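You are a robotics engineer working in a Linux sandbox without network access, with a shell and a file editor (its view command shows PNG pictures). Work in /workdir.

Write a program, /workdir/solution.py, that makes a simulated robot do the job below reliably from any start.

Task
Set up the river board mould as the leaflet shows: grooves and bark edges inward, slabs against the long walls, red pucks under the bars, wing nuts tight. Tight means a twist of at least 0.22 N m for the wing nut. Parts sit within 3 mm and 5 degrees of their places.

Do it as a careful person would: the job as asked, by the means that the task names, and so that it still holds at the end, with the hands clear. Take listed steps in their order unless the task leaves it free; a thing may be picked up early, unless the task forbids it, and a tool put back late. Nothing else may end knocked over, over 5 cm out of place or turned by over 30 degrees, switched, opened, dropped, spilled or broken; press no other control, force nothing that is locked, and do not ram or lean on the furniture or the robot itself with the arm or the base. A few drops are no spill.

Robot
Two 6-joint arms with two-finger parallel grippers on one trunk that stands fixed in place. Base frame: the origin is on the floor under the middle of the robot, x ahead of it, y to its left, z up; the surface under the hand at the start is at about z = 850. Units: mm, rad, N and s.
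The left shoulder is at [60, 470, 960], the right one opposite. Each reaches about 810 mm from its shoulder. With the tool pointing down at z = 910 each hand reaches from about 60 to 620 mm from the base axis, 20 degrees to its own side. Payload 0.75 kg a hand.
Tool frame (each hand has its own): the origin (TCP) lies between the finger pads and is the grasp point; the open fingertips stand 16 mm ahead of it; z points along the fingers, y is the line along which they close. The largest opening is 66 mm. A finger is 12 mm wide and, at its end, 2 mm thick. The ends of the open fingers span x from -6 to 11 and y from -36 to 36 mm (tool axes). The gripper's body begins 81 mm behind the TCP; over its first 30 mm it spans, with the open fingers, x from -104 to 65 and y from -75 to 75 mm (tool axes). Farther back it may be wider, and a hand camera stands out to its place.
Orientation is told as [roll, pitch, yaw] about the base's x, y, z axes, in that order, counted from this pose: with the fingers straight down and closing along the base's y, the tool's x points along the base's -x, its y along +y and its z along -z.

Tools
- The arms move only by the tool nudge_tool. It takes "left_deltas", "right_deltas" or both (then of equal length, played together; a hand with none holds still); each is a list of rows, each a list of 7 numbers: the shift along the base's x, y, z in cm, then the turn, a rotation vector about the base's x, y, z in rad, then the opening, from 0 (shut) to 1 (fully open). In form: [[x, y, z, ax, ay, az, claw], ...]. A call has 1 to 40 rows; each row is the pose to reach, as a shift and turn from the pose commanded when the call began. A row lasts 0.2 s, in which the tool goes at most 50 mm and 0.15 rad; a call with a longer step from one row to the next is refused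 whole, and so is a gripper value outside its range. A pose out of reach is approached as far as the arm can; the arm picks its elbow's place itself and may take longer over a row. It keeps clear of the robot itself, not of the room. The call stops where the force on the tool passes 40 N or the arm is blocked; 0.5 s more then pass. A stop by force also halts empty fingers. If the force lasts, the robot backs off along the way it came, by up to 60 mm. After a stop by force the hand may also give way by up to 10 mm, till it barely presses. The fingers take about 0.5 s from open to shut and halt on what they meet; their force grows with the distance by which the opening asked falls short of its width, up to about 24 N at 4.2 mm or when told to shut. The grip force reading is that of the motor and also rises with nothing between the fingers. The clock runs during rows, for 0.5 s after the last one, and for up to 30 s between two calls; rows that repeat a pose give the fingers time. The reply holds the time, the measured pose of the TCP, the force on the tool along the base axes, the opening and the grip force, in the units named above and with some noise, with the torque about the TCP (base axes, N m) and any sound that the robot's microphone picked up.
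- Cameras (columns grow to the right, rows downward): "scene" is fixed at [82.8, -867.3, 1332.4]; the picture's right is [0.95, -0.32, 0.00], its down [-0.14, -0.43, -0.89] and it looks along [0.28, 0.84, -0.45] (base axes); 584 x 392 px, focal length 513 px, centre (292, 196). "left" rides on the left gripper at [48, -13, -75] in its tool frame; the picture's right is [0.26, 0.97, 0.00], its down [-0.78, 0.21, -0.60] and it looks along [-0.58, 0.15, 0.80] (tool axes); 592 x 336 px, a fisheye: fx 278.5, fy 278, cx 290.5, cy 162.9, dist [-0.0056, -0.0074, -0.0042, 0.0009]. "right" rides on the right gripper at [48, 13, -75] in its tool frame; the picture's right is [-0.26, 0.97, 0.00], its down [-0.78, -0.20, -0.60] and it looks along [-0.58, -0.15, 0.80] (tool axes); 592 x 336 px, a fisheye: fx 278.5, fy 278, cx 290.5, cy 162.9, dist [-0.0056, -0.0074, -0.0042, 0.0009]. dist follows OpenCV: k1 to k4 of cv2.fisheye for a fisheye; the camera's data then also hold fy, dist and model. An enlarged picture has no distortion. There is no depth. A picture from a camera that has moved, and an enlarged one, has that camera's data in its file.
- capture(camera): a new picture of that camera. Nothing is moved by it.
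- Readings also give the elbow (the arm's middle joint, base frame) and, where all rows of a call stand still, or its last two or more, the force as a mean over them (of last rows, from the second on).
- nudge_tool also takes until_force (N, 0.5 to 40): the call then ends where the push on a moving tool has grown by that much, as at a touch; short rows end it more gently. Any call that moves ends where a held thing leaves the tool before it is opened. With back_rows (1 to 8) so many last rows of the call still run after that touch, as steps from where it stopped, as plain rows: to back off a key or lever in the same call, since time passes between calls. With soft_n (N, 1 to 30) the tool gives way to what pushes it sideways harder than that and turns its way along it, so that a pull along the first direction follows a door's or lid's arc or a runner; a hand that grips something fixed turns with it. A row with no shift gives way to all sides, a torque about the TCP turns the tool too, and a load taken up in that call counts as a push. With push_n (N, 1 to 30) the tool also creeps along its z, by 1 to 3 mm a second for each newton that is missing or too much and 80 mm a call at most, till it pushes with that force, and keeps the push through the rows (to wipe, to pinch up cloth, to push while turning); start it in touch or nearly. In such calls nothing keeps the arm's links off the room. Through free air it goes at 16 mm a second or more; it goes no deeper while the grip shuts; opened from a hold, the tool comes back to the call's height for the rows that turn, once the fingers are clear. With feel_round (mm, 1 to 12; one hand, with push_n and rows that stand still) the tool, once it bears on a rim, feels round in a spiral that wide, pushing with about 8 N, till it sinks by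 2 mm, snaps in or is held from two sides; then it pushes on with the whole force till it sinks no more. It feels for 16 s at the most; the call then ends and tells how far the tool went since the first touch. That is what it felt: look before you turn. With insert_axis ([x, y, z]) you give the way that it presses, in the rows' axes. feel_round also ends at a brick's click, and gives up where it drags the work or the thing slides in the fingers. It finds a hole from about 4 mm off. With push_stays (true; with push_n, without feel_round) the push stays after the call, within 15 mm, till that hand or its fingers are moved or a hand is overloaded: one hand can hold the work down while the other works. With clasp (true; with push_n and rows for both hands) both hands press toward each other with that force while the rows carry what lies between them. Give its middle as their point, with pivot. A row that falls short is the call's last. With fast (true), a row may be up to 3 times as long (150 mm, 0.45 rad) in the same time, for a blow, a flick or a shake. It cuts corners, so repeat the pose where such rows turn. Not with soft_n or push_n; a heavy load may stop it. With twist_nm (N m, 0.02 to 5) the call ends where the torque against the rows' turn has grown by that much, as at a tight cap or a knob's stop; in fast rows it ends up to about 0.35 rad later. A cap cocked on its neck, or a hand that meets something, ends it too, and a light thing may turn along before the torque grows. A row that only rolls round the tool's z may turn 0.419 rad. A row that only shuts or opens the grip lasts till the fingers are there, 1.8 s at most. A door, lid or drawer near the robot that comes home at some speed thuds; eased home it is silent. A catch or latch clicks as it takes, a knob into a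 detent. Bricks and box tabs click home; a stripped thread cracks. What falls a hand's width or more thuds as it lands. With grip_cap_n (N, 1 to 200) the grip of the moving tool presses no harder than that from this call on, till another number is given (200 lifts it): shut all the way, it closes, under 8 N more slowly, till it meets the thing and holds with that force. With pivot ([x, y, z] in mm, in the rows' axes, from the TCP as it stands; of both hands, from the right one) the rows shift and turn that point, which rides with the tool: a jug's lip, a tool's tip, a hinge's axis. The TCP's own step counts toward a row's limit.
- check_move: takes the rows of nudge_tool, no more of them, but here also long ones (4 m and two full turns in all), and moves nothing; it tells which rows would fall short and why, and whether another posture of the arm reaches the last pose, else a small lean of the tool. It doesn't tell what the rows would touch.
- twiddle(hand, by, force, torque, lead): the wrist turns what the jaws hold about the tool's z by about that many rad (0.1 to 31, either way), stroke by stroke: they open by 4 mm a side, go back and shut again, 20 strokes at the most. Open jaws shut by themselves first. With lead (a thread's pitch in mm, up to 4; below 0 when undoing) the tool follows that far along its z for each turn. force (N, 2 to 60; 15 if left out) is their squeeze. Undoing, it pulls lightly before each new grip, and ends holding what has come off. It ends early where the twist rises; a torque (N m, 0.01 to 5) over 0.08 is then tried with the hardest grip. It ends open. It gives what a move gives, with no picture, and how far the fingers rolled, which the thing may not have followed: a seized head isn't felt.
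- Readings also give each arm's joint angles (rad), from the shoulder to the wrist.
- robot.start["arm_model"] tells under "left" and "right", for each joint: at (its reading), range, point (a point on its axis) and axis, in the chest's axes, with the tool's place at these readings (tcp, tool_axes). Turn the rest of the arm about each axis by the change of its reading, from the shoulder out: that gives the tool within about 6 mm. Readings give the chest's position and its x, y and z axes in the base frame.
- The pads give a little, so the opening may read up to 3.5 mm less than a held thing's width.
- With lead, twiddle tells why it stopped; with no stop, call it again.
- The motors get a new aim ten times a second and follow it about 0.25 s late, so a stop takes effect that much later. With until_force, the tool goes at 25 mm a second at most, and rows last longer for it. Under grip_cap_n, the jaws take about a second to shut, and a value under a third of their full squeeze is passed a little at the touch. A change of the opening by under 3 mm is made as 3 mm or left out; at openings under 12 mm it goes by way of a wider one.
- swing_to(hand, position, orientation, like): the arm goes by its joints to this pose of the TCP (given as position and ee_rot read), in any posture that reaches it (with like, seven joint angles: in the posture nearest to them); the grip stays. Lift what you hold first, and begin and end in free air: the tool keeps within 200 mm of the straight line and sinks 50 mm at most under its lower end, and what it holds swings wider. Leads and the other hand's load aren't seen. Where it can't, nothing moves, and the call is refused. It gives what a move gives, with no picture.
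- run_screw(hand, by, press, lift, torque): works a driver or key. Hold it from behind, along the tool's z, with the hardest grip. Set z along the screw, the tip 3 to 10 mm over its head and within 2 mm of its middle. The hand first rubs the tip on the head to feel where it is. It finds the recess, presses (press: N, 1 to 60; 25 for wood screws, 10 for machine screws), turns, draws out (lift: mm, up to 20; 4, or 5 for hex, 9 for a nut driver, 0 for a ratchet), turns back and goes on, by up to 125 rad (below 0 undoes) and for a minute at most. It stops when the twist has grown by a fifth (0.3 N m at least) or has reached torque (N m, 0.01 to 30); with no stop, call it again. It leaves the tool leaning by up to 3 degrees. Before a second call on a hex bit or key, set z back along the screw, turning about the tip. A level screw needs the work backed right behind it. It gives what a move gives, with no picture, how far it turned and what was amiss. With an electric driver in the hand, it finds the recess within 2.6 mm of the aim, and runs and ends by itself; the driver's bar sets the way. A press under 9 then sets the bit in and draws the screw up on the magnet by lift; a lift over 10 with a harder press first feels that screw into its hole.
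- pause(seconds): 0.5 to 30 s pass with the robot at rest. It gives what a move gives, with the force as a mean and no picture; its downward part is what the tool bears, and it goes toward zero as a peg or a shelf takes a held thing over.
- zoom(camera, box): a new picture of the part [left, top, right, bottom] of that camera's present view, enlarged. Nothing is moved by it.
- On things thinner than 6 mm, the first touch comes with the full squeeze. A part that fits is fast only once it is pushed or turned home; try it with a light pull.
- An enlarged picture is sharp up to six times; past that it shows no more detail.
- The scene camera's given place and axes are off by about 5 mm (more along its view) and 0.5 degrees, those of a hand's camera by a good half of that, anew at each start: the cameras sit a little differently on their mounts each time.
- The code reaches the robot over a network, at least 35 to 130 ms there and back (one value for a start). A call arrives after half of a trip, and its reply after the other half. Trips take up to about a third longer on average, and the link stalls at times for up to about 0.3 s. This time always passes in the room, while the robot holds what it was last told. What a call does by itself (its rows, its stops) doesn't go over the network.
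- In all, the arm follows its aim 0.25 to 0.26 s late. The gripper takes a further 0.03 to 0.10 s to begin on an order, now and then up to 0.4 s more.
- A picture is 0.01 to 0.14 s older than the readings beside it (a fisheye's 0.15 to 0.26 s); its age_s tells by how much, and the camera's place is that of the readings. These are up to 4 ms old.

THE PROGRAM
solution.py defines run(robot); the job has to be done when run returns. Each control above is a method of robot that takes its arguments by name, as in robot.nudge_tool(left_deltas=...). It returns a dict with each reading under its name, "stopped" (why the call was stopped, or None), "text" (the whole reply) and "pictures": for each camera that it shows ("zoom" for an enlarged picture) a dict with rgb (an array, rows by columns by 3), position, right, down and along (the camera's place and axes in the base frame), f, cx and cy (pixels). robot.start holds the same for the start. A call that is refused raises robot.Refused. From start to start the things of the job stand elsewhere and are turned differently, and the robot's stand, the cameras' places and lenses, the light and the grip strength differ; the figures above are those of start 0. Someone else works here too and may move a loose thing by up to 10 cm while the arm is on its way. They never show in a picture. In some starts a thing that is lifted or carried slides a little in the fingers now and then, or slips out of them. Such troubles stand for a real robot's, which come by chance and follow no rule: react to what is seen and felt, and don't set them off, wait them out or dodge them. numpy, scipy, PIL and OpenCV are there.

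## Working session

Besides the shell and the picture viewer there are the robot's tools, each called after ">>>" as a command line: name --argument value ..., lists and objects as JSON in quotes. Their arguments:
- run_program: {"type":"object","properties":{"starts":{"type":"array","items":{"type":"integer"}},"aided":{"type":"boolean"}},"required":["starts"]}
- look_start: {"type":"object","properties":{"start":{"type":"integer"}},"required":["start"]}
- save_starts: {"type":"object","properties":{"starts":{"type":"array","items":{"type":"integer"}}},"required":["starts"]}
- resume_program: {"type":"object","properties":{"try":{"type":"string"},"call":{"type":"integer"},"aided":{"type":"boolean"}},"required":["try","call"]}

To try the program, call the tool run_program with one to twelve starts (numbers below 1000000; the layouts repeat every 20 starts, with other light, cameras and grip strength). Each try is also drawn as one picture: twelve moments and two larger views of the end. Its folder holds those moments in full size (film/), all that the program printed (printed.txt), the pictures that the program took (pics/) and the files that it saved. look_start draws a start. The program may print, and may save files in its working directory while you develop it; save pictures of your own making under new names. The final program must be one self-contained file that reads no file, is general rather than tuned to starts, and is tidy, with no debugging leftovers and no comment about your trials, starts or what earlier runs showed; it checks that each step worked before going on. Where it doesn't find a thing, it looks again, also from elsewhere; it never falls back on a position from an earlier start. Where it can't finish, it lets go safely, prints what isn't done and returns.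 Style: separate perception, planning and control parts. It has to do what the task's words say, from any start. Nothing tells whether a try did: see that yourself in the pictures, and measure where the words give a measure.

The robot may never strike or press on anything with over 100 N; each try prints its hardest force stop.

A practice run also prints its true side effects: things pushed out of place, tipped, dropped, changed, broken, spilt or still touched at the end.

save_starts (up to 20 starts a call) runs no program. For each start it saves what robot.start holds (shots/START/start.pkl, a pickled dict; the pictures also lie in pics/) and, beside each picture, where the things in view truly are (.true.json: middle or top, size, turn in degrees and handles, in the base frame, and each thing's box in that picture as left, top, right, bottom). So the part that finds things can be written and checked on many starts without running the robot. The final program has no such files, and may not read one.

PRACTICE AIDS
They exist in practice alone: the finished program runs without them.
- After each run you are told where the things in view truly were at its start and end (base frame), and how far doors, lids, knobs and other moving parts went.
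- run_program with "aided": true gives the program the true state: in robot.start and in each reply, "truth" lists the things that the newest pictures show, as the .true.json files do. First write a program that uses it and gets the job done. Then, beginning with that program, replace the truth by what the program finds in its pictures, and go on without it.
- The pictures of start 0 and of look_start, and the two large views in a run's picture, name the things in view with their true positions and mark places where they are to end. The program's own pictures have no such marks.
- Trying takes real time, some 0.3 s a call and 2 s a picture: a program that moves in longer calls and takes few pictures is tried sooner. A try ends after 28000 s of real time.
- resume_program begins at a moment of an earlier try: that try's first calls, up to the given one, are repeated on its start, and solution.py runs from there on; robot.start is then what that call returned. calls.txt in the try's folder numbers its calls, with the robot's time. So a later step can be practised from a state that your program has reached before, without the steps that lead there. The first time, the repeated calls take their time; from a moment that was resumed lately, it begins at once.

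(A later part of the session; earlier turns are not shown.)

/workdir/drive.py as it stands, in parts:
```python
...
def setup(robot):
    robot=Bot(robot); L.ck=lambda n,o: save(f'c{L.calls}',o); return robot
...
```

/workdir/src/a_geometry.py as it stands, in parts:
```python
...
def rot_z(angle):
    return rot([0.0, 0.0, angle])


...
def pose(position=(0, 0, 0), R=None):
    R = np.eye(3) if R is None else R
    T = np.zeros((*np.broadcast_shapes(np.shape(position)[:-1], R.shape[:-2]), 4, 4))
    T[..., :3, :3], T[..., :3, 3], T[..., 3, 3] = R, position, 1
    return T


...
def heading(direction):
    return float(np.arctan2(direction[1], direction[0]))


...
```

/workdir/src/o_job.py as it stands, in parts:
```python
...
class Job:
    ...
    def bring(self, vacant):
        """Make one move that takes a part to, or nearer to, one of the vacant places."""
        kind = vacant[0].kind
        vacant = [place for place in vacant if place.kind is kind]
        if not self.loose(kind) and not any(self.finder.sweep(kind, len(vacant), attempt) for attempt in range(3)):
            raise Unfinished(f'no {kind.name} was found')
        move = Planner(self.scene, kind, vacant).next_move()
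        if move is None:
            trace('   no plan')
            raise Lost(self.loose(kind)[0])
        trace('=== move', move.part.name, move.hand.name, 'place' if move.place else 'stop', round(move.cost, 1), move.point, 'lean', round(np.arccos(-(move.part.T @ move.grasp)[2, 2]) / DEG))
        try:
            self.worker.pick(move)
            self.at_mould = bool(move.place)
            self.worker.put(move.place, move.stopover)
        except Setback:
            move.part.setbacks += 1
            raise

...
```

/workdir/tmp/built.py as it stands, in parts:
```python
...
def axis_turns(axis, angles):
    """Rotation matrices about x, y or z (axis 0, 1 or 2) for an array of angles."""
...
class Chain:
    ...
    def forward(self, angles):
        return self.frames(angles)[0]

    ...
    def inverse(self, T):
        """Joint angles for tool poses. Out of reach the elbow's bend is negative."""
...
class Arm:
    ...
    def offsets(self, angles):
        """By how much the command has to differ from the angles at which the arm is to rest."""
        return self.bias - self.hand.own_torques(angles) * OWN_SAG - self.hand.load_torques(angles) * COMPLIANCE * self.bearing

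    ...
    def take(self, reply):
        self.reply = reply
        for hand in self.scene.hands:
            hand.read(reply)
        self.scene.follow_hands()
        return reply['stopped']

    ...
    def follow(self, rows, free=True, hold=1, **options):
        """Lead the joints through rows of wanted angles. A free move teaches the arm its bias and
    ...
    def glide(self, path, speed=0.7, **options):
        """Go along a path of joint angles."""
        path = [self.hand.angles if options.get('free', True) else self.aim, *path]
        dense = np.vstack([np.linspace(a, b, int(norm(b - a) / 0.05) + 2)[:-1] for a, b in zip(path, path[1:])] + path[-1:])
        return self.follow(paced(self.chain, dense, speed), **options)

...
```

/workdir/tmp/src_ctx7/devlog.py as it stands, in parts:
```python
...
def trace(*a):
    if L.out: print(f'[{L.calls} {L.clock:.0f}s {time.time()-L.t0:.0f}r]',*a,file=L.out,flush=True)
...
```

```bash
cd /workdir && cat src/h_space.py && cat drive.py harness.py src/devlog.py lr rc lg && cat tmp/ds.py tmp/ds2.py
```

```text
from g_search import *
# ======================================================================================
# Planning 1: free space, reach, routes and places to look from
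# ======================================================================================

BOARD_TOP, TABLE_TOP = -PLATE_HEIGHT, -PLATE_HEIGHT - BOARD_THICKNESS
FURNITURE = solid_shape(box_corners(*BOARD, (TABLE_TOP, BOARD_TOP)))
KEEP_OUT = solid_shape(np.vstack([box_corners((-200, 300), (256, 520), (TABLE_TOP,)), box_corners((-200, 300), (405, 520), (300,))]),
                       box_corners((610, 800), (-150, 400), (TABLE_TOP, 150)), box_corners((-950, -770), (-150, 400), (TABLE_TOP, 150)))


class Relief:
    """The height of the table and all that stands on it, on a grid."""

    CELL, LOW, SIZE = 1.5, np.array([90.0, -850.0]), (480, 1200)

    def __init__(self, board, bodies):
        self.heights = np.full(self.SIZE, board[2, 3] + TABLE_TOP, np.float32)
        self.grown, self.board_top = {0: self.heights}, board[2, 3] + BOARD_TOP
        for shape, T in [(FURNITURE, board), (KEEP_OUT, board), *((body.shape, body.T) for body in bodies)]:
            for solid in shape.solids:
                self._draw(solid, T)

    def _cells(self, points):
        return np.array([np.clip((points[..., i] - self.LOW[i]) / self.CELL + 0.5, 0, self.SIZE[i] - 1).astype(np.int32) for i in (0, 1)])

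    def _draw(self, solid, T):
        corners = apply(T, solid.corners)
        low, high = self._cells(corners.min(0)), self._cells(corners.max(0)) + 1
        xs, ys = ((np.arange(a, b) * self.CELL + start).astype(np.float32) for a, b, start in zip(low, high, self.LOW))
        xs, normals = xs[:, None], solid.normals @ T[:3, :3].T
        inside = functools.reduce(np.logical_and, (a * xs + c < 0.3 - b * ys for a, b, c in ConvexHull(corners[:, :2]).equations.tolist()))
        tops = ((d - a * xs - b * ys) / c for a, b, c, d in np.c_[normals, solid.offsets + normals @ T[:3, 3]].tolist() if c > 0.2)
        window = self.heights[low[0]:high[0], low[1]:high[1]]
        np.maximum(window, functools.reduce(np.minimum, tops), out=window, where=inside)

    def at(self, points, margin=0):
        """The greatest height within margin of each point."""
        if margin not in self.grown:
            size = 2 * round(margin / self.CELL) + 1
            self.grown[margin] = cv2.dilate(self.heights, cv2.getStructuringElement(cv2.MORPH_ELLIPSE, (size, size)))
        return self.grown[margin][tuple(self._cells(points))]

    def rise(self, points, margin):
        """How far each cloud of points has to rise to be over all that lies within margin of it."""
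        return (self.at(points, margin) - points[..., 2]).max(-1)


@functools.lru_cache(maxsize=None)
def gripper_clouds(opening):
    """Points on the fingers, and on the rest of the gripper."""
    solids = [*gripper_shape(opening).solids, Solid(CAMERA_BODY)]
    fingers = np.vstack([solid.surface_points(6.0) for solid in solids[0:3:2]])
    rest = np.vstack([solid.surface_points(14.0) for solid in [solids[1], *solids[3:]]])
    return thinned(fingers, 2.0), thinned(rest[rest[:, 2] > -170], 7.0)


def blade_cloud(opening):
    """Points on the fingers without their sloping flanks, which can wedge a loose thing aside."""
    x, y, z = gripper_clouds(opening)[0].T
    return np.c_[x, np.sign(y) * np.clip(opening / 2 + 2, np.abs(y) - 8, np.abs(y)), z]


def tool_cloud(hand, opening=None):
    """Points on the gripper and on what it holds, in the tool's frame."""
    held = [apply(hand.part.grip, hand.part.shape.cloud)] if hand.part else []
    return np.vstack([*gripper_clouds(round(max(hand.opening if opening is None else opening, 0))), *held])


def strain(chain, angles):
    """A cost of postures that grows towards the arm's limits, and is infinite at them."""
    room = np.minimum(angles - chain.limits[0], chain.limits[1] - angles)
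    cost = (np.maximum(1 - room / [0.3, 0.3, 0.45, 0.3, 0.3, 0.4], 0) ** 2 * [1, 1, 3, 1, 1, 1]).sum(-1)
    return np.where((room > [0.03, 0.03, 0.08, 0.03, 0.03, 0.1]).all(-1), cost, np.inf)


def raised_angles(hand, angles, heights):
    """Joint angles that hold the tool so much higher, and nearer to the shoulder where it is out of reach."""
    chain = hand.chain
    T = lifted(chain.forward(angles), heights)
    wrist = chain.wrist(T)
    reach = np.maximum(np.linalg.norm(chain.wrist(chain.forward(angles)), axis=-1), sum(chain.lengths[1:3]) - 10)
    share = np.sqrt(np.maximum(reach ** 2 - wrist[..., 2] ** 2, 1)) / np.linalg.norm(wrist[..., :2], axis=-1)
    raised = chain.inverse(shifted(T, wrist * [1, 1, 0] * (np.minimum(share, 1)[..., None] - 1)))
    return np.clip(angles + wrap(raised - angles), *chain.limits)


def arched(heights):
    """The lowest arch that lies over a row of heights."""
    stations = np.arange(len(heights))
    points = np.vstack([np.c_[stations, heights], [[0, -1], [stations[-1], -1]]])
    corners = np.sort(ConvexHull(points).vertices)[:-2]
    return np.interp(stations, corners, heights[corners])


def route(hand, relief, goal, cloud, gap=22, margin=18):
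    """A path of joint angles to the goal that arches over everything on the way, and over a part
    that may have been moved there."""
    direct = np.linspace(hand.angles, goal, int(np.abs(goal - hand.angles) @ [35, 35, 25, 12, 12, 9]) + 3)
    heights = np.zeros(len(direct))
    for _ in range(3):
        points = apply(hand.tool_at(raised_angles(hand, direct, heights)), cloud)
        rise = np.maximum(relief.rise(points, margin), relief.board_top + LONG_WALL[2] - 8 - points[..., 2].min(-1))
        heights = arched(np.clip(heights + rise + gap, heights, 250))
    return [*raised_angles(hand, direct, heights), goal]


def viewpoints(hand, target, distance, yaw=None):
    """Joint angles from which the camera sees the target clear of the fingers, the best first.
    Steep views are preferred, and the tool's yaw is to be near the given one."""
    radial = heading(target - hand.chain.shoulder)
    turns, leans = np.meshgrid(np.arange(-165, 166, 15) * DEG, np.arange(-20, 61, 5) * DEG)
    turns, leans = turns.ravel(), leans.ravel()
    R = rot_z(radial) @ axis_turns(1, -leans) @ axis_turns(2, turns) @ TOOL_DOWN
    sight = R @ hand.mount[:3, :3] @ unit([0, -0.3, 1])
    angles = hand.chain.inverse(pose(target - sight * distance - R @ hand.mount[:3, 3], R))
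    wanted = radial + wrap(-hand.angles[5]) if yaw is None else yaw
    cost = 4 * np.arccos(-sight[:, 2]) ** 2 + strain(hand.chain, angles) \
        + np.abs(wrap(radial + turns - wanted)) * (0.3 if yaw is None else 3)
    return [angles[i] for i in np.argsort(cost) if np.isfinite(cost[i])]


def lookout(hand, tool, targets):
    """A pose of the loaded tool near the given one, from which its camera sees past the load to the targets."""
    view = View(hand.lens, Frame(np.eye(4)))
    points = (targets[:, None] + box_corners((-7, 0, 7), (-7, 0, 7), (0, -8))).reshape(-1, 3)
    reach = np.linspace(-1, 1, 7) * (60 if hand.part.shape.radius > 50 else 30)
    shifts = box_corners(reach, reach, (0, 25))
    costs = np.linalg.norm(shifts, axis=1) / 120 + strain(hand.chain, hand.angles_for(shifted(tool, shifts))) / 4
    for i, T in enumerate(shifted(tool, shifts)):
        view.camera.T, view.screens = T @ hand.mount, [hand.gripper(T), Body('load', hand.part.shape, T @ hand.part.grip, 2)]
        seen = (view.shows(points, 8) & ~view.hidden(points)).reshape(len(targets), -1).mean(1)
        costs[i] -= seen.max() + seen.mean()
    return shifted(tool, shifts[costs.argmin()]) if np.isfinite(costs.min()) else tool
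from harness import *
from o_job import *
def setup(robot):
    robot=Bot(robot); L.ck=lambda n,o: save(f'c{L.calls}',o); return robot
def limit(first,n,in_a_row=0):
    complete=Job.complete
    def some(self,places):
        i=self.steps.index(places)
        if i==first and in_a_row: self.recover(places,in_a_row)
        if first<=i<n: complete(self,places)
    Job.complete=some
def fresh(robot,n=7):
    limit(0,n); Job(setup(robot)).run()
def again(robot,path,n=7):
    job,places,in_a_row=load('/workdir/runs/'+path,setup(robot))
    limit(job.steps.index(places),n,in_a_row); Job.begin=lambda s:None; job.run()
"""Development harness: logging, call counting, checkpoints."""
import sys,os,time,pickle,copyreg,io,glob
sys.path[:0]=['/workdir','/workdir/src']
import devlog; from devlog import L,trace
import c_parts, numpy as np, cv2
KINDS={k.name:k for k in vars(c_parts).values() if isinstance(k,c_parts.Kind)}
class Bot:
    def __init__(s,robot):
        s.r=robot; s.start=robot.start; s.Refused=robot.Refused; s.last=robot.start
        L.out=open('log.txt','w'); L.t0=time.time(); L.snap=snap; L.rec=rec; L.ck=save; os.makedirs('snap',exist_ok=True)
    def __getattr__(s,name):
        f=getattr(s.r,name)
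        def call(**k):
            r=f(**k); L.calls+=1; L.clock=r.get('clock',L.clock); s.last=r
            if name=='zoom': L.pics+=1
            if r.get('stopped'): trace('STOPPED',name,r['stopped'])
            t=r.get('text','')
            for w in ('sound','heard','thud','click','crack'):
                if w in t: trace('SOUND',[l for l in t.split('\n') if w in l][0][:200]); break
            return r
        return call
class P(pickle.Pickler):
    def persistent_id(s,o):
        if isinstance(o,Bot): return 'bot'
        if isinstance(o,c_parts.Kind) and o.name in KINDS: return 'kind:'+o.name
        for k in KINDS.values():
            if o is k.shape: return 'shape:'+k.name
    def reducer_override(s,o):
        if isinstance(o,np.ndarray) and o.ndim==3 and o.shape[0]>300 and o.dtype==np.float32:
            return (unpack,(cv2.imencode('.png',np.clip(o*256,0,65535).astype(np.uint16))[1].tobytes(),))
        return NotImplemented
def unpack(b): return cv2.imdecode(np.frombuffer(b,np.uint8),-1).astype(np.float32)/256
def save(name,obj):
    with open(f'{name}.ck','wb') as f: P(f).dump((L.calls,obj))
    trace('CK',name,'call',L.calls)
def load(path,bot=None):
    class U(pickle.Unpickler):
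        def persistent_load(s,p):
            if p=='bot': return bot
            a,b=p.split(':'); return KINDS[b] if a=='kind' else KINDS[b].shape
    L.calls,obj=U(open(path,'rb')).load(); return obj
def snap(shot,bodies,label='',others=()):
    from viz import draw
    im=draw(shot,list(bodies),list(others),label=f'{L.calls} {label}')
    cv2.imwrite(f'snap/{L.calls:04d}_{label.replace(" ","_")}.jpg',im,[cv2.IMWRITE_JPEG_QUALITY,90])
def rec(a):
    n=a.hand.name; r=a.reply
    with open('rec.txt','a') as f: print(L.calls,L.clock,int(n=='right'),*np.r_[a.command,a.hand.angles,a.bias,r[n+'_force'],r[n+'_moment'],a.hand.load_torques(a.hand.angles)*a.bearing].round(5),file=f)
"""Development only: trace() and snapshot() lines are stripped by build.py."""
import numpy as np, time
np.set_printoptions(precision=2,suppress=True,linewidth=200)
class L: out=None; clock=0; calls=0; pics=0; t0=time.time(); snap=None
def trace(*a):
    if L.out: print(f'[{L.calls} {L.clock:.0f}s {time.time()-L.t0:.0f}r]',*a,file=L.out,flush=True)
def snapshot(*a,**k):
    if L.snap: L.snap(*a,**k)
def record(arm):
    if L.rec: L.rec(arm)
def checkpoint(*a):
    if L.ck: L.ck(*a)
L.rec=None; L.ck=None
#!/bin/bash
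# lr run from to [exclude]
./lg runs/$1 "${4:-home [1-9]\| CK }" | awk -v a=$2 -v b=$3 '{n=substr($1,2)+0; if(n>=a&&n<=b)print}' | cut -c1-${W:-150}
#!/bin/bash
awk -v a=$2 -v b=$3 '$1>=a && $1<=b {printf "%d %s cmd %.2f %.2f %.2f %.2f %.2f %.2f | ang %.2f %.2f %.2f %.2f %.2f %.2f | bias %.0f %.0f %.0f %.0f %.0f %.0f | F %.0f %.0f %.0f\n",$1,$3,$4,$5,$6,$7,$8,$9,$10,$11,$12,$13,$14,$15,$16*1000,$17*1000,$18*1000,$19*1000,$20*1000,$21*1000,$22,$23,$24}' runs/$1/rec.txt
#!/bin/bash
# show the log of the newest (or given) run, compactly
d=${1:-$(ls -d /workdir/runs/*|tail -1)}; echo $d
grep -v "${2:-NOPE}" $d/log.txt | sed 's/  */ /g; s/\[ /[/g; s/ \]/]/g; s/ [0-9]*r\]/]/; s/long wall/LW/g; s/end wall/EW/g; s/wing nut/nut/g; s/ slab//g' | tr -d "'" | cut -c1-200
import sys; sys.path.insert(0,'/workdir')
from harness import *
from o_job import *
import re
st=pickle.load(open('/workdir/shots/0/start.pkl','rb')); sc=Scene(st)
for f in sorted(glob.glob('/workdir/runs/034*')):
    r=np.loadtxt(f+'/rec.txt'); print(f[-11:])
    stops=[(int(m[1]),m[2],m[3][:30]) for m in re.finditer(r'\[(\d+) .*STOPPED.*\((\w+) hand\): (.*)',open(f+'/log.txt').read())]
    for c,h,why in stops[:7]:
        hand=sc.hands[h=='right']; q=r[(r[:,2]==(h=='right'))]; out=[]
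        for sel in (q[q[:,0]<c][-25:], q[q[:,0]>c][:25]):
            ok=np.r_[False,np.abs(np.diff(sel[:,15:21],axis=0)).max(1)>0]; s=sel[ok]
            if not len(s): out.append(None); continue
            D=[]
            for x in s:
                want=x[9:15]-hand.own_torques(x[9:15])*OWN_SAG-x[27:33]*COMPLIANCE
                A,B=hand.chain.forward(want),hand.chain.forward(x[3:9]); d=step_between(A,B); d[3:]=A[:3,:3].T@d[3:]*1000; D.append(d)
            out.append(np.median(D,0))
        print('  ',c,h,why,out[0].round(0) if out[0] is not None else None,'->',out[1].round(0) if out[1] is not None else None)
import sys; sys.path.insert(0,'/workdir')
from harness import *
from o_job import *
import re
st=pickle.load(open('/workdir/shots/0/start.pkl','rb')); sc=Scene(st)
def D(hand,a,b):
    A,B=hand.chain.forward(a),hand.chain.forward(b); d=step_between(A,B); d[3:]=A[:3,:3].T@d[3:]*1000; return d
for f in sorted(glob.glob('/workdir/runs/034*')):
    r=np.loadtxt(f+'/rec.txt')
    stops=[(int(m[1]),m[2],m[3][:18]) for m in re.finditer(r'\[(\d+) .*STOPPED.*\((\w+) hand\): (.*)',open(f+'/log.txt').read())]
    for c,h,why in stops[:7]:
        hand=sc.hands[h=='right']; q=r[(r[:,2]==(h=='right'))]
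        sel=q[q[:,0]>c][:25]; ok=np.r_[False,np.abs(np.diff(sel[:,15:21],axis=0)).max(1)>0]; s=sel[ok]
        if len(s)<3: continue
        d=np.median([D(hand,x[9:15]-hand.own_torques(x[9:15])*OWN_SAG-x[27:33]*COMPLIANCE,x[3:9]) for x in s],0)
        if abs(d).max()>100: continue
        a=sel[0,9:15]; load=q[q[:,0]<c][-1,27:33]
        print(f[-2:],c,h,why,d.round(0),'own',D(hand,a-hand.own_torques(a)*OWN_SAG,a).round(0),'+load',D(hand,a-hand.own_torques(a)*OWN_SAG-load*COMPLIANCE,a).round(0))
```

```bash
cd /workdir && cat > solution.py <<'EOF'
from drive import *
def reading(T):
    return T[:3,3].tolist(), Rotation.from_matrix(T[:3,:3]@TOOL_DOWN.T).as_euler('xyz').tolist()
def run(robot):
    robot=setup(robot); job=Job(robot)
    arm=job.arms[1]; hand=arm.hand; ch=arm.chain
    def show(tag):
        trace(tag,'cmd-ang-offs',(arm.command-hand.angles-arm.offsets(hand.angles)+arm.bias)*1000,'bias',arm.bias*1000, 'ang',hand.angles, 'elb', arm.reply['right_joint angles'][2])
    def swing(like=True):
        p,o=reading(ch.forward(arm.command)); t=L.clock
        k=dict(like=arm.reply['right_joint angles']) if like else {}
        r=robot.swing_to(hand='right',position=p,orientation=o,**k); arm.take(r); trace('   swing',L.clock-t,r['text'][:300].replace('\n',' | '))
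    for target,lean,yaw in (((400,-100,1020),10,0),((480,60,1010),25,60),((300,-400,1000),0,-70)):
        R=rot_z(heading(np.array(target)-ch.shoulder))@axis_turns(1,np.array(-lean*DEG))@rot_z(yaw*DEG)@TOOL_DOWN
        goal=ch.inverse(pose(target,R))
        arm.glide([goal]); arm.follow([goal]); show('at')
        swing(); show('after swing')
        arm.follow([goal+0.05]); arm.follow([goal]); show('again')
        # fake desync
        robot.nudge_tool(right_deltas=[[0.8,-0.6,0.7,0.02,-0.02,0.01,1.0]]*2)
        arm.take(robot.pause(seconds=0.5)); show('desynced')
        swing(); show('after swing')
        arm.follow([goal+0.05]); arm.follow([goal]); show('again')
        arm.follow([goal-0.05]); arm.follow([goal]); show('again')
EOF
```

```text
(no output)
```

>>> run_program --starts '[0]'

```text
start 0: the program crashed; ended at 0 s after 0 calls; force stops 0; side effects: none; picture: runs/035_start0/film.png
truly, at the start (base frame, mm): long mould wall middle [527.0, 10.0, 882.0], turned -96.0 degrees; end wall middle [379.0, 487.0, 882.0], turned -62.0 degrees; clamp bar middle [390.0, -199.0, 870.0], turned -96.0 degrees; long mould wall middle [586.0, 4.0, 882.0], turned 84.0 degrees; end wall middle [566.0, 546.0, 876.0], turned -59.0 degrees; clamp bar middle [384.0, -259.0, 870.0], turned -96.0 degrees; walnut slab middle [455.0, 250.0, 874.0], turned 174.0 degrees; ash slab middle [465.0, 341.0, 874.0], turned 174.0 degrees; pressure puck middle [283.0, -309.0, 869.0], turned -96.0 degrees; wide washer middle [278.0, -361.0, 871.0], turned -96.0 degrees; pressure puck middle [353.0, -316.0, 869.0], turned -96.0 degrees; wide washer middle [347.0, -368.0, 871.0], turned -96.0 degrees; pressure puck middle [433.0, -328.0, 869.0], turned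 84.0 degrees; wide washer middle [417.0, -375.0, 871.0], turned -96.0 degrees; pressure puck middle [546.0, -366.0, 869.0], turned -24.0 degrees; wide washer middle [487.0, -383.0, 871.0], turned -96.0 degrees
truly, at the end (base frame, mm): long mould wall middle [527.0, 10.0, 882.0], turned -96.0 degrees; end wall middle [379.0, 487.0, 882.0], turned -62.0 degrees; clamp bar middle [390.0, -199.0, 870.0], turned -96.0 degrees; long mould wall middle [586.0, 4.0, 882.0], turned 84.0 degrees; end wall middle [566.0, 546.0, 876.0], turned -59.0 degrees; clamp bar middle [384.0, -259.0, 870.0], turned -96.0 degrees; walnut slab middle [455.0, 250.0, 874.0], turned 174.0 degrees; ash slab middle [465.0, 341.0, 874.0], turned 174.0 degrees; pressure puck middle [283.0, -309.0, 869.0], turned -96.0 degrees; wide washer middle [278.0, -361.0, 871.0], turned -96.0 degrees; pressure puck middle [353.0, -316.0, 869.0], turned -96.0 degrees; wide washer middle [347.0, -368.0, 871.0], turned -96.0 degrees; pressure puck middle [433.0, -328.0, 869.0], turned 84.0 degrees; wide washer middle [417.0, -375.0, 871.0], turned -96.0 degrees; pressure puck middle [546.0, -366.0, 869.0], turned -24.0 degrees; wide washer middle [487.0, -383.0, 871.0], turned -96.0 degrees
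Traceback (most recent call last):
  File "solution.py", line 1, in <module>
    from drive import *
ModuleNotFoundError: No module named 'drive'
```

```bash
cd /workdir && sed -i '1i import sys; sys.path.insert(0,"/workdir")' solution.py && head -3 solution.py
```

```text
import sys; sys.path.insert(0,"/workdir")
from drive import *
def reading(T):
```

>>> run_program --starts '[0]'

```text
start 0: the program crashed; ended at 51 s after 26 calls; force stops 1, the hardest at 50 N; side effects: none; picture: runs/036_start0/film.png
truly, at the start (base frame, mm): long mould wall middle [527.0, 10.0, 882.0], turned -96.0 degrees; end wall middle [379.0, 487.0, 882.0], turned -62.0 degrees; clamp bar middle [390.0, -199.0, 870.0], turned -96.0 degrees; long mould wall middle [586.0, 4.0, 882.0], turned 84.0 degrees; end wall middle [566.0, 546.0, 876.0], turned -59.0 degrees; clamp bar middle [384.0, -259.0, 870.0], turned -96.0 degrees; walnut slab middle [455.0, 250.0, 874.0], turned 174.0 degrees; ash slab middle [465.0, 341.0, 874.0], turned 174.0 degrees; pressure puck middle [283.0, -309.0, 869.0], turned -96.0 degrees; wide washer middle [278.0, -361.0, 871.0], turned -96.0 degrees; pressure puck middle [353.0, -316.0, 869.0], turned -96.0 degrees; wide washer middle [347.0, -368.0, 871.0], turned -96.0 degrees; pressure puck middle [433.0, -328.0, 869.0], turned 84.0 degrees; wide washer middle [417.0, -375.0, 871.0], turned -96.0 degrees; pressure puck middle [546.0, -366.0, 869.0], turned -24.0 degrees; wide washer middle [487.0, -383.0, 871.0], turned -96.0 degrees
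truly, at the end (base frame, mm): long mould wall middle [527.0, 10.0, 882.0], turned -96.0 degrees; end wall middle [379.0, 487.0, 882.0], turned -62.0 degrees; clamp bar middle [390.0, -199.0, 870.0], turned -96.0 degrees; long mould wall middle [586.0, 4.0, 882.0], turned 84.0 degrees; end wall middle [566.0, 546.0, 876.0], turned -59.0 degrees; clamp bar middle [373.0, -261.0, 870.0], turned -96.0 degrees; walnut slab middle [455.0, 250.0, 874.0], turned 174.0 degrees; ash slab middle [465.0, 341.0, 874.0], turned 174.0 degrees; pressure puck middle [283.0, -309.0, 869.0], turned -96.0 degrees; wide washer middle [278.0, -361.0, 871.0], turned -96.0 degrees; pressure puck middle [353.0, -316.0, 869.0], turned -96.0 degrees; wide washer middle [347.0, -368.0, 871.0], turned -96.0 degrees; pressure puck middle [433.0, -328.0, 869.0], turned 84.0 degrees; wide washer middle [417.0, -376.0, 871.0], turned -96.0 degrees; pressure puck middle [546.0, -366.0, 869.0], turned -24.0 degrees; wide washer middle [487.0, -383.0, 871.0], turned -96.0 degrees
Traceback (most recent call last):
  File "solution.py", line 17, in run
    arm.glide([goal]); arm.follow([goal]); show('at')
    ~~~~~~~~~^^^^^^^^
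  File "/workdir/src/j_motion.py", line 105, in glide
    return self.follow(paced(self.chain, dense, speed), **options)
           ~~~~~~~~~~~^^^^^^^^^^^^^^^^^^^^^^^^^^^^^^^^^^^^^^^^^^^^
  File "/workdir/src/j_motion.py", line 90, in follow
    if self.send(commands + commands[-1:] * hold + [commands[-1] - 0.8 * leads[-1]] * free, **options):
       ~~~~~~~~~^^^^^^^^^^^^^^^^^^^^^^^^^^^^^^^^^^^^^^^^^^^^^^^^^^^^^^^^^^^^^^^^^^^^^^^^^^^^^^^^^^^^^^
  File "/workdir/src/j_motion.py", line 73, in send
    raise Setback(self.reply['stopped'])
j_motion.Setback: stopped in row 40 (right hand): the force on the tool passed its limit at 50 N (the readings are from after the stop); the commanded pose is now the measured one
```

```bash
cd /workdir && cut -c1-420 $(ls -d runs/*|tail -1)/log.txt
```

```text
[2 4s 3r] at cmd-ang-offs [-0.76 -0.09 -0.25  7.37  0.72 -3.03] bias [ 0.1  -0.08 -0.28  4.7   0.47 -1.02] ang [ 0.83 -0.99  0.99 -0.    1.4   0.  ] elb 0.0
[3 5s 3r]    swing 0.7999999999999998 clock: 5.3 | left_position: [280.2, 75.4, 1076.1] | left_ee_rot: [0.012, 0.005, 0.0] | left_force: [1.1, -3.1, 2.0] | left_moment: [0.12, 0.07, -0.01] | left_width: 66.1 | left_finger_force: 0.1 | left_joint angles: [1.061, 0.353, 0.0, 1.033, 0.0, 1.77, 1.061] | left_elbow: [138.1, 331.0, 1221.1] | right_position: [3
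[3 5s 3r] after swing cmd-ang-offs [-0.87 -0.29  0.4   7.33  0.46 -3.07] bias [ 0.1  -0.08 -0.28  4.7   0.47 -1.02] ang [ 0.83 -0.99  0.99 -0.    1.4   0.  ] elb 0.0
[5 8s 5r] again cmd-ang-offs [ -5.32  -9.29 -11.22   3.08   8.14  -8.46] bias [-1.72 -2.78 -0.39  4.17  0.31 -2.67] ang [ 0.83 -0.99  1.    0.    1.39  0.01] elb 0.0
[7 10s 7r] desynced cmd-ang-offs [ 16.3   -3.35 -10.36  -2.44  15.39  22.6 ] bias [-1.72 -2.78 -0.39  4.17  0.31 -2.67] ang [ 0.81 -0.99  1.    0.01  1.38 -0.02] elb 0.0
[8 11s 7r]    swing 0.7999999999999989 clock: 11.1 | left_position: [280.2, 75.5, 1075.9] | left_ee_rot: [0.012, 0.005, 0.0] | left_force: [0.8, -2.2, 0.5] | left_moment: [0.09, 0.02, 0.03] | left_width: 66.1 | left_finger_force: 0.1 | left_joint angles: [1.061, 0.353, 0.0, 1.035, 0.0, 1.768, 1.061] | left_elbow: [138.1, 331.0, 1221.1] | right_position: [
[8 11s 7r] after swing cmd-ang-offs [ 4.26 -3.64 -9.84 -2.77  9.    1.71] bias [-1.72 -2.78 -0.39  4.17  0.31 -2.67] ang [ 0.82 -0.99  1.    0.01  1.38 -0.  ] elb 0.0
[10 14s 10r] again cmd-ang-offs [ 4.08 -6.22 -5.    3.39  0.64 -0.18] bias [ 0.3  -1.51 -1.    3.49 -0.76 -1.21] ang [ 0.82 -0.99  0.99 -0.    1.4  -0.  ] elb 0.0
[12 17s 12r] again cmd-ang-offs [-1.55 -1.58 13.69  1.41 -6.2  -5.23] bias [-0.81 -3.54  2.53  2.05 -1.85 -1.94] ang [ 0.83 -0.99  0.97  0.    1.41  0.01] elb 0.0
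[15 29s 21r] at cmd-ang-offs [    1.91   461.11 -1029.62    12.61   519.24    -9.91] bias [   0.68  304.24 -693.59    9.41  347.7    -5.26] ang [ 0.9  -0.7   0.52 -0.01  1.14 -1.04] elb 0.0
[16 30s 22r]    swing 0.8000000000000007 clock: 29.7 | left_position: [275.6, 72.7, 1076.6] | left_ee_rot: [0.009, 0.007, -0.026] | left_force: [-3.2, -3.4, 3.9] | left_moment: [0.31, -0.71, -0.29] | left_width: 66.1 | left_finger_force: 0.1 | left_joint angles: [1.073, 0.351, 0.0, 1.035, 0.002, 1.766, 1.045] | left_elbow: [135.9, 330.0, 1221.1] | right_pos
[16 30s 22r] after swing cmd-ang-offs [    1.83   465.22 -1036.3     12.47   521.4     -9.92] bias [   0.68  304.24 -693.59    9.41  347.7    -5.26] ang [ 0.9  -0.71  0.52 -0.01  1.14 -1.04] elb 0.0
[18 33s 24r] again cmd-ang-offs [   -1.98  1434.13 -2951.77     4.1   1499.8     -2.79] bias [   -0.71  1180.16 -2432.83     3.87  1233.96     6.54] ang [ 0.9  -1.21  1.47 -0.    0.65 -1.02] elb 0.0
[20 35s 25r] desynced cmd-ang-offs [   22.83  1456.07 -2966.65   -24.43  1523.64    52.41] bias [   -0.71  1180.16 -2432.83     3.87  1233.96     6.54] ang [ 0.88 -1.23  1.49  0.03  0.63 -1.07] elb 0.0
[21 36s 26r]    swing 0.8999999999999986 clock: 35.6 | left_position: [279.5, 74.9, 1077.1] | left_ee_rot: [0.007, 0.007, -0.005] | left_force: [-0.6, 0.6, -0.8] | left_moment: [-0.05, 0.01, -0.01] | left_width: 66.1 | left_finger_force: 0.1 | left_joint angles: [1.063, 0.351, 0.0, 1.033, 0.003, 1.766, 1.058] | left_elbow: [137.0, 331.0, 1220.9] | right_pos
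[21 36s 26r] after swing cmd-ang-offs [    3.72  1454.91 -2965.65    -2.65  1510.27     7.54] bias [   -0.71  1180.16 -2432.83     3.87  1233.96     6.54] ang [ 0.9  -1.23  1.49  0.    0.64 -1.03] elb 0.0
[23 38s 32r] again cmd-ang-offs [  -23.61  3601.57 -7421.58  -222.86  3785.42   353.26] bias [  -20.44  3518.58 -7209.62  -210.4   3679.87   339.34] ang [ 0.93 -1.68  2.54  0.15  0.14 -1.22] elb 0.0
[25 42s 38r] again cmd-ang-offs [   -69.01   4947.41 -10091.78   -248.34   4851.68    517.62] bias [   -70.64   4925.98 -10067.98   -259.24   4854.42    512.29] ang [ 0.87 -0.64  0.1  -0.15  1.55 -1.11] elb 0.0
[26 51s 47r] STOPPED nudge_tool stopped in row 40 (right hand): the force on the tool passed its limit at 50 N (the readings are from after the stop); the commanded pose is now the measured one
```

```bash
cd /workdir && for s in 20 32 21; do ./lg runs/034_start$s | grep "===\|!!!\|STOP\|CRASH\|no plan\|blocked\|SOUND" | sed 's/ \[[-0-9. ]*\] lean/ lean/; s/=== move //; s/STOPPED nudge_tool stopped//; s/pressure //; s/wide //; s/clamp //' | cut -c1-75 | paste -sd'|' | fold -w 3000; done
```

```text
[41 84s] LW right place 4.2 lean 35|[75 161s] LW right place 10.4 lean 35|[100 199s] EW left place 0.7 lean 15|[134 260s] EW left stop 6.1 lean 11|[152 296s] EW right place 0.7 lean 15|[155 307s] !!! SETBACK lost a EW|[161 321s] EW right place 0.7 lean 15|[197 385s] walnut left place 1.8 lean 0|[253 484s] ash left place 1.6 lean 10|[256 497s] !!! SETBACK lost a ash|[262 512s] ash left place 1.5 lean 10|[305 586s] puck right place 0.3 lean 10|[326 623s] puck right place 0.3 lean 10|[345 655s] puck right place 2.3 lean 35|[364 686s] puck right place 3.3 lean 40|[387 755s] puck left place 0.3 lean 10|[409 790s] puck left place 0.3 lean 10|[429 816s] bar right place 0.4 lean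 0|[452 858s] bar right stop 5.8 lean 20|[470 884s] bar left place 0.5 lean 20|[493 927s] washer right place 0.4 lean 10|[519 970s] washer right place 0.5 lean 10|[540 1003s] washer right place 1.1 lean 25|[562 1043s] washer right place 2.9 lean 40|[586 1081s] nut right place 0.4 lean 5|[658 1243s]  in row 10 (right hand): the torque grew by the amount asked; t|[665 1250s] nut right place 2.2 lean 10|[748 1432s]  in row 9 (right hand): the torque grew by the amount asked; th|[755 1439s] nut right stop 15.6 lean 37|[776 1484s] nut left place 0.4 lean 5|[840 1637s]  in row 18 (left hand): the torque grew by the amount asked; th|[847 1644s] nut right stop 16.7 lean 39|[869 1683s] nut left place 0.5 lean 5|[955 1869s]  in row 20 (left hand): the torque grew by the amount asked; th
[41 84s] LW right place 5.2 lean 35|[62 144s] LW right stop 16.3 lean 34|[81 170s] LW left stop 6.8 lean 0|[104 225s] LW left place 1.9 lean 25|[129 267s] EW left place 0.7 lean 15|[178 346s] EW left stop 6.1 lean 11|[196 378s] EW right place 0.6 lean 15|[232 445s] walnut left place 1.9 lean 0|[235 461s] !!! SETBACK lost a walnut|[241 476s] walnut left place 0.7 lean 5|[282 545s] ash left place 1.8 lean 5|[317 606s] !!! SETBACK the part does not go down|[334 638s] ash left place 1.5 lean 10|[380 712s] puck right place 0.3 lean 10|[403 757s] puck right place 0.3 lean 10|[421 792s] puck right place 2.6 lean 35|[441 824s] puck right place 3.4 lean 40|[460 875s] bar right place 0.3 lean 10|[485 921s] bar right stop 6.0 lean 20|[504 950s] bar left place 0.3 lean 10|[527 993s] washer right place 0.4 lean 10|[550 1032s] washer right place 0.5 lean 10|[571 1070s] washer right place 1.2 lean 25|[616 1141s] washer right place 3.6 lean 40|[645 1196s] !!! SETBACK the part does not go down|[648 1199s] !!! SETBACK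 the grip does not suit the place|[651 1202s] !!! SETBACK the grip does not suit the place|[666 1244s] washer right place 3.8 lean 40|[675 1263s]  in row 10 (right hand): the held thing left the tool; the comm|[675 1263s] !!! SETBACK stopped in row 10 (right hand): the held thing left|[685 1286s] washer right place 4.7 lean 40|[696 1304s] !!! SETBACK lost a washer|[710 1340s] washer right place 5.6 lean 40|[719 1361s] !!! SETBACK lost a washer|[733 1396s] washer right place 5.5 lean 40|[758 1439s] nut right place 0.4 lean 5|[829 1604s]  in row 9 (right hand): the held thing left the tool; the comma|[837 1612s] nut right place 0.6 lean 10|[879 1690s] !!! SETBACK found no way in|[896 1717s] nut right place 1.4 lean 10|[973 1895s]  in row 24 (right hand): the torque grew by the amount asked; t|[981 1903s] nut right place 2.6 lean 25|[1004 1949s] !!! SETBACK lost a nut|[1006 1953s]  in row 4 (right hand): the held thing left the tool; the comm|[1006 1953s] !!! SETBACK stopped in row 4 (right hand): the held thing left|[1056 2083s]  in row 23 (left hand): the held thing left the tool; the comm|[1065 2092s] nut right place 7.3 lean 40|[1077 2116s] !!! SETBACK the grip does not suit the place|[1095 2144s] nut right place 7.7 lean 40|[1119 2187s]  in row 25 (right hand): the force on the tool passed its limi|[1119 2187s] !!! SETBACK stopped in row 25 (right hand): the force on the t|[1121 2191s]  in row 12 (right hand): the held thing left the tool; the com|[1121 2191s] !!! SETBACK stopped in row 12 (right hand): the held thing lef|[1190 2362s]  in row 14 (left hand): the torque grew by the amount asked; t
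[41 84s] LW left place 5.7 lean 35|[63 149s] LW left stop 13.0 lean 38|[87 208s] LW left place 1.5 lean 20|[112 268s] EW left place 0.8 lean 15|[145 323s] EW left place 2.1 lean 15|[180 396s] walnut left place 2.1 lean 5|[229 481s] ash left place 1.1 lean 0|[270 546s] puck right place 1.6 lean 35|[291 592s] puck right place 2.0 lean 30|[312 647s] puck right stop 9.7 lean 10|[329 674s] puck left place 4.5 lean 40|[341 705s] !!! SETBACK lost a plate|[356 751s] puck left place 4.9 lean 40|[377 798s] puck right stop 9.3 lean 10|[396 842s] puck left place 4.2 lean 40|[420 897s] bar right place 5.2 lean 40|[460 975s] !!! SETBACK found no way in|[478 1006s] bar left place 4.0 lean 35|[508 1063s] bar right place 7.6 lean 35|[530 1106s] washer right place 0.7 lean 15|[552 1149s] washer right place 2.4 lean 40|[578 1192s] washer right stop 6.9 lean 10|[601 1236s] washer left place 2.2 lean 30|[612 1261s] !!! SETBACK lost a washer|[620 1285s] washer left place 2.7 lean 30|[628 1309s] !!! SETBACK lost a washer|[636 1331s] washer left place 3.9 lean 35|[662 1387s] washer right stop 6.9 lean 10|[682 1426s] washer left place 2.2 lean 30|[709 1488s] nut right place 1.2 lean 15|[776 1643s]  in row 11 (left hand): the torque grew by the amount asked; th|[784 1652s] nut right place 5.5 lean 35|[803 1694s]  in row 31 (right hand): the force on the tool passed its limit|[803 1694s] !!! SETBACK stopped in row 31 (right hand): the force on the to|[847 1792s]  in row 8 (left hand): the held thing left the tool; the comman|[851 1797s] !!! SETBACK lost a nut|[859 1812s] nut left place 3.4 lean 30|[863 1836s] !!! SETBACK lost a nut|[884 1890s] !!! SETBACK lost a nut|[895 1912s] !!! SETBACK lost a nut|[909 1944s] !!! SETBACK row 3 steps farther than a row can; nothing moved|[919 1962s] !!! SETBACK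 row 3 steps farther than a row can; nothing moved|[926 1972s] !!! SETBACK lost a nut|[941 2023s] !!! SETBACK row 3 steps farther than a row can; nothing moved|[947 2034s] !!! SETBACK lost a nut|[963 2088s]  in row 11 (left hand): the force on the tool passed its limit |[963 2088s] !!! SETBACK stopped in row 11 (left hand): the force on the too|[964 2090s]  in row 8 (left hand): the force on the tool passed its limit a|[964 2090s] !!! SETBACK stopped in row 8 (left hand): the force on the tool|[965 2092s]  in row 9 (left hand): the force on the tool passed its limit a|[965 2092s] !!! SETBACK stopped in row 9 (left hand): the force on the tool|[966 2094s]  in row 6 (left hand): the force on the tool passed its limit a|[966 2094s] !!! SETBACK stopped in row 6 (left hand): the force on the tool|[967 2096s]  in row 6 (left hand): the force on the tool passed its limit a|[967 2096s] !!! SETBACK stopped in row 6 (left hand): the force on the tool|[967 2096s] CRASH Traceback (most recent call last):
```

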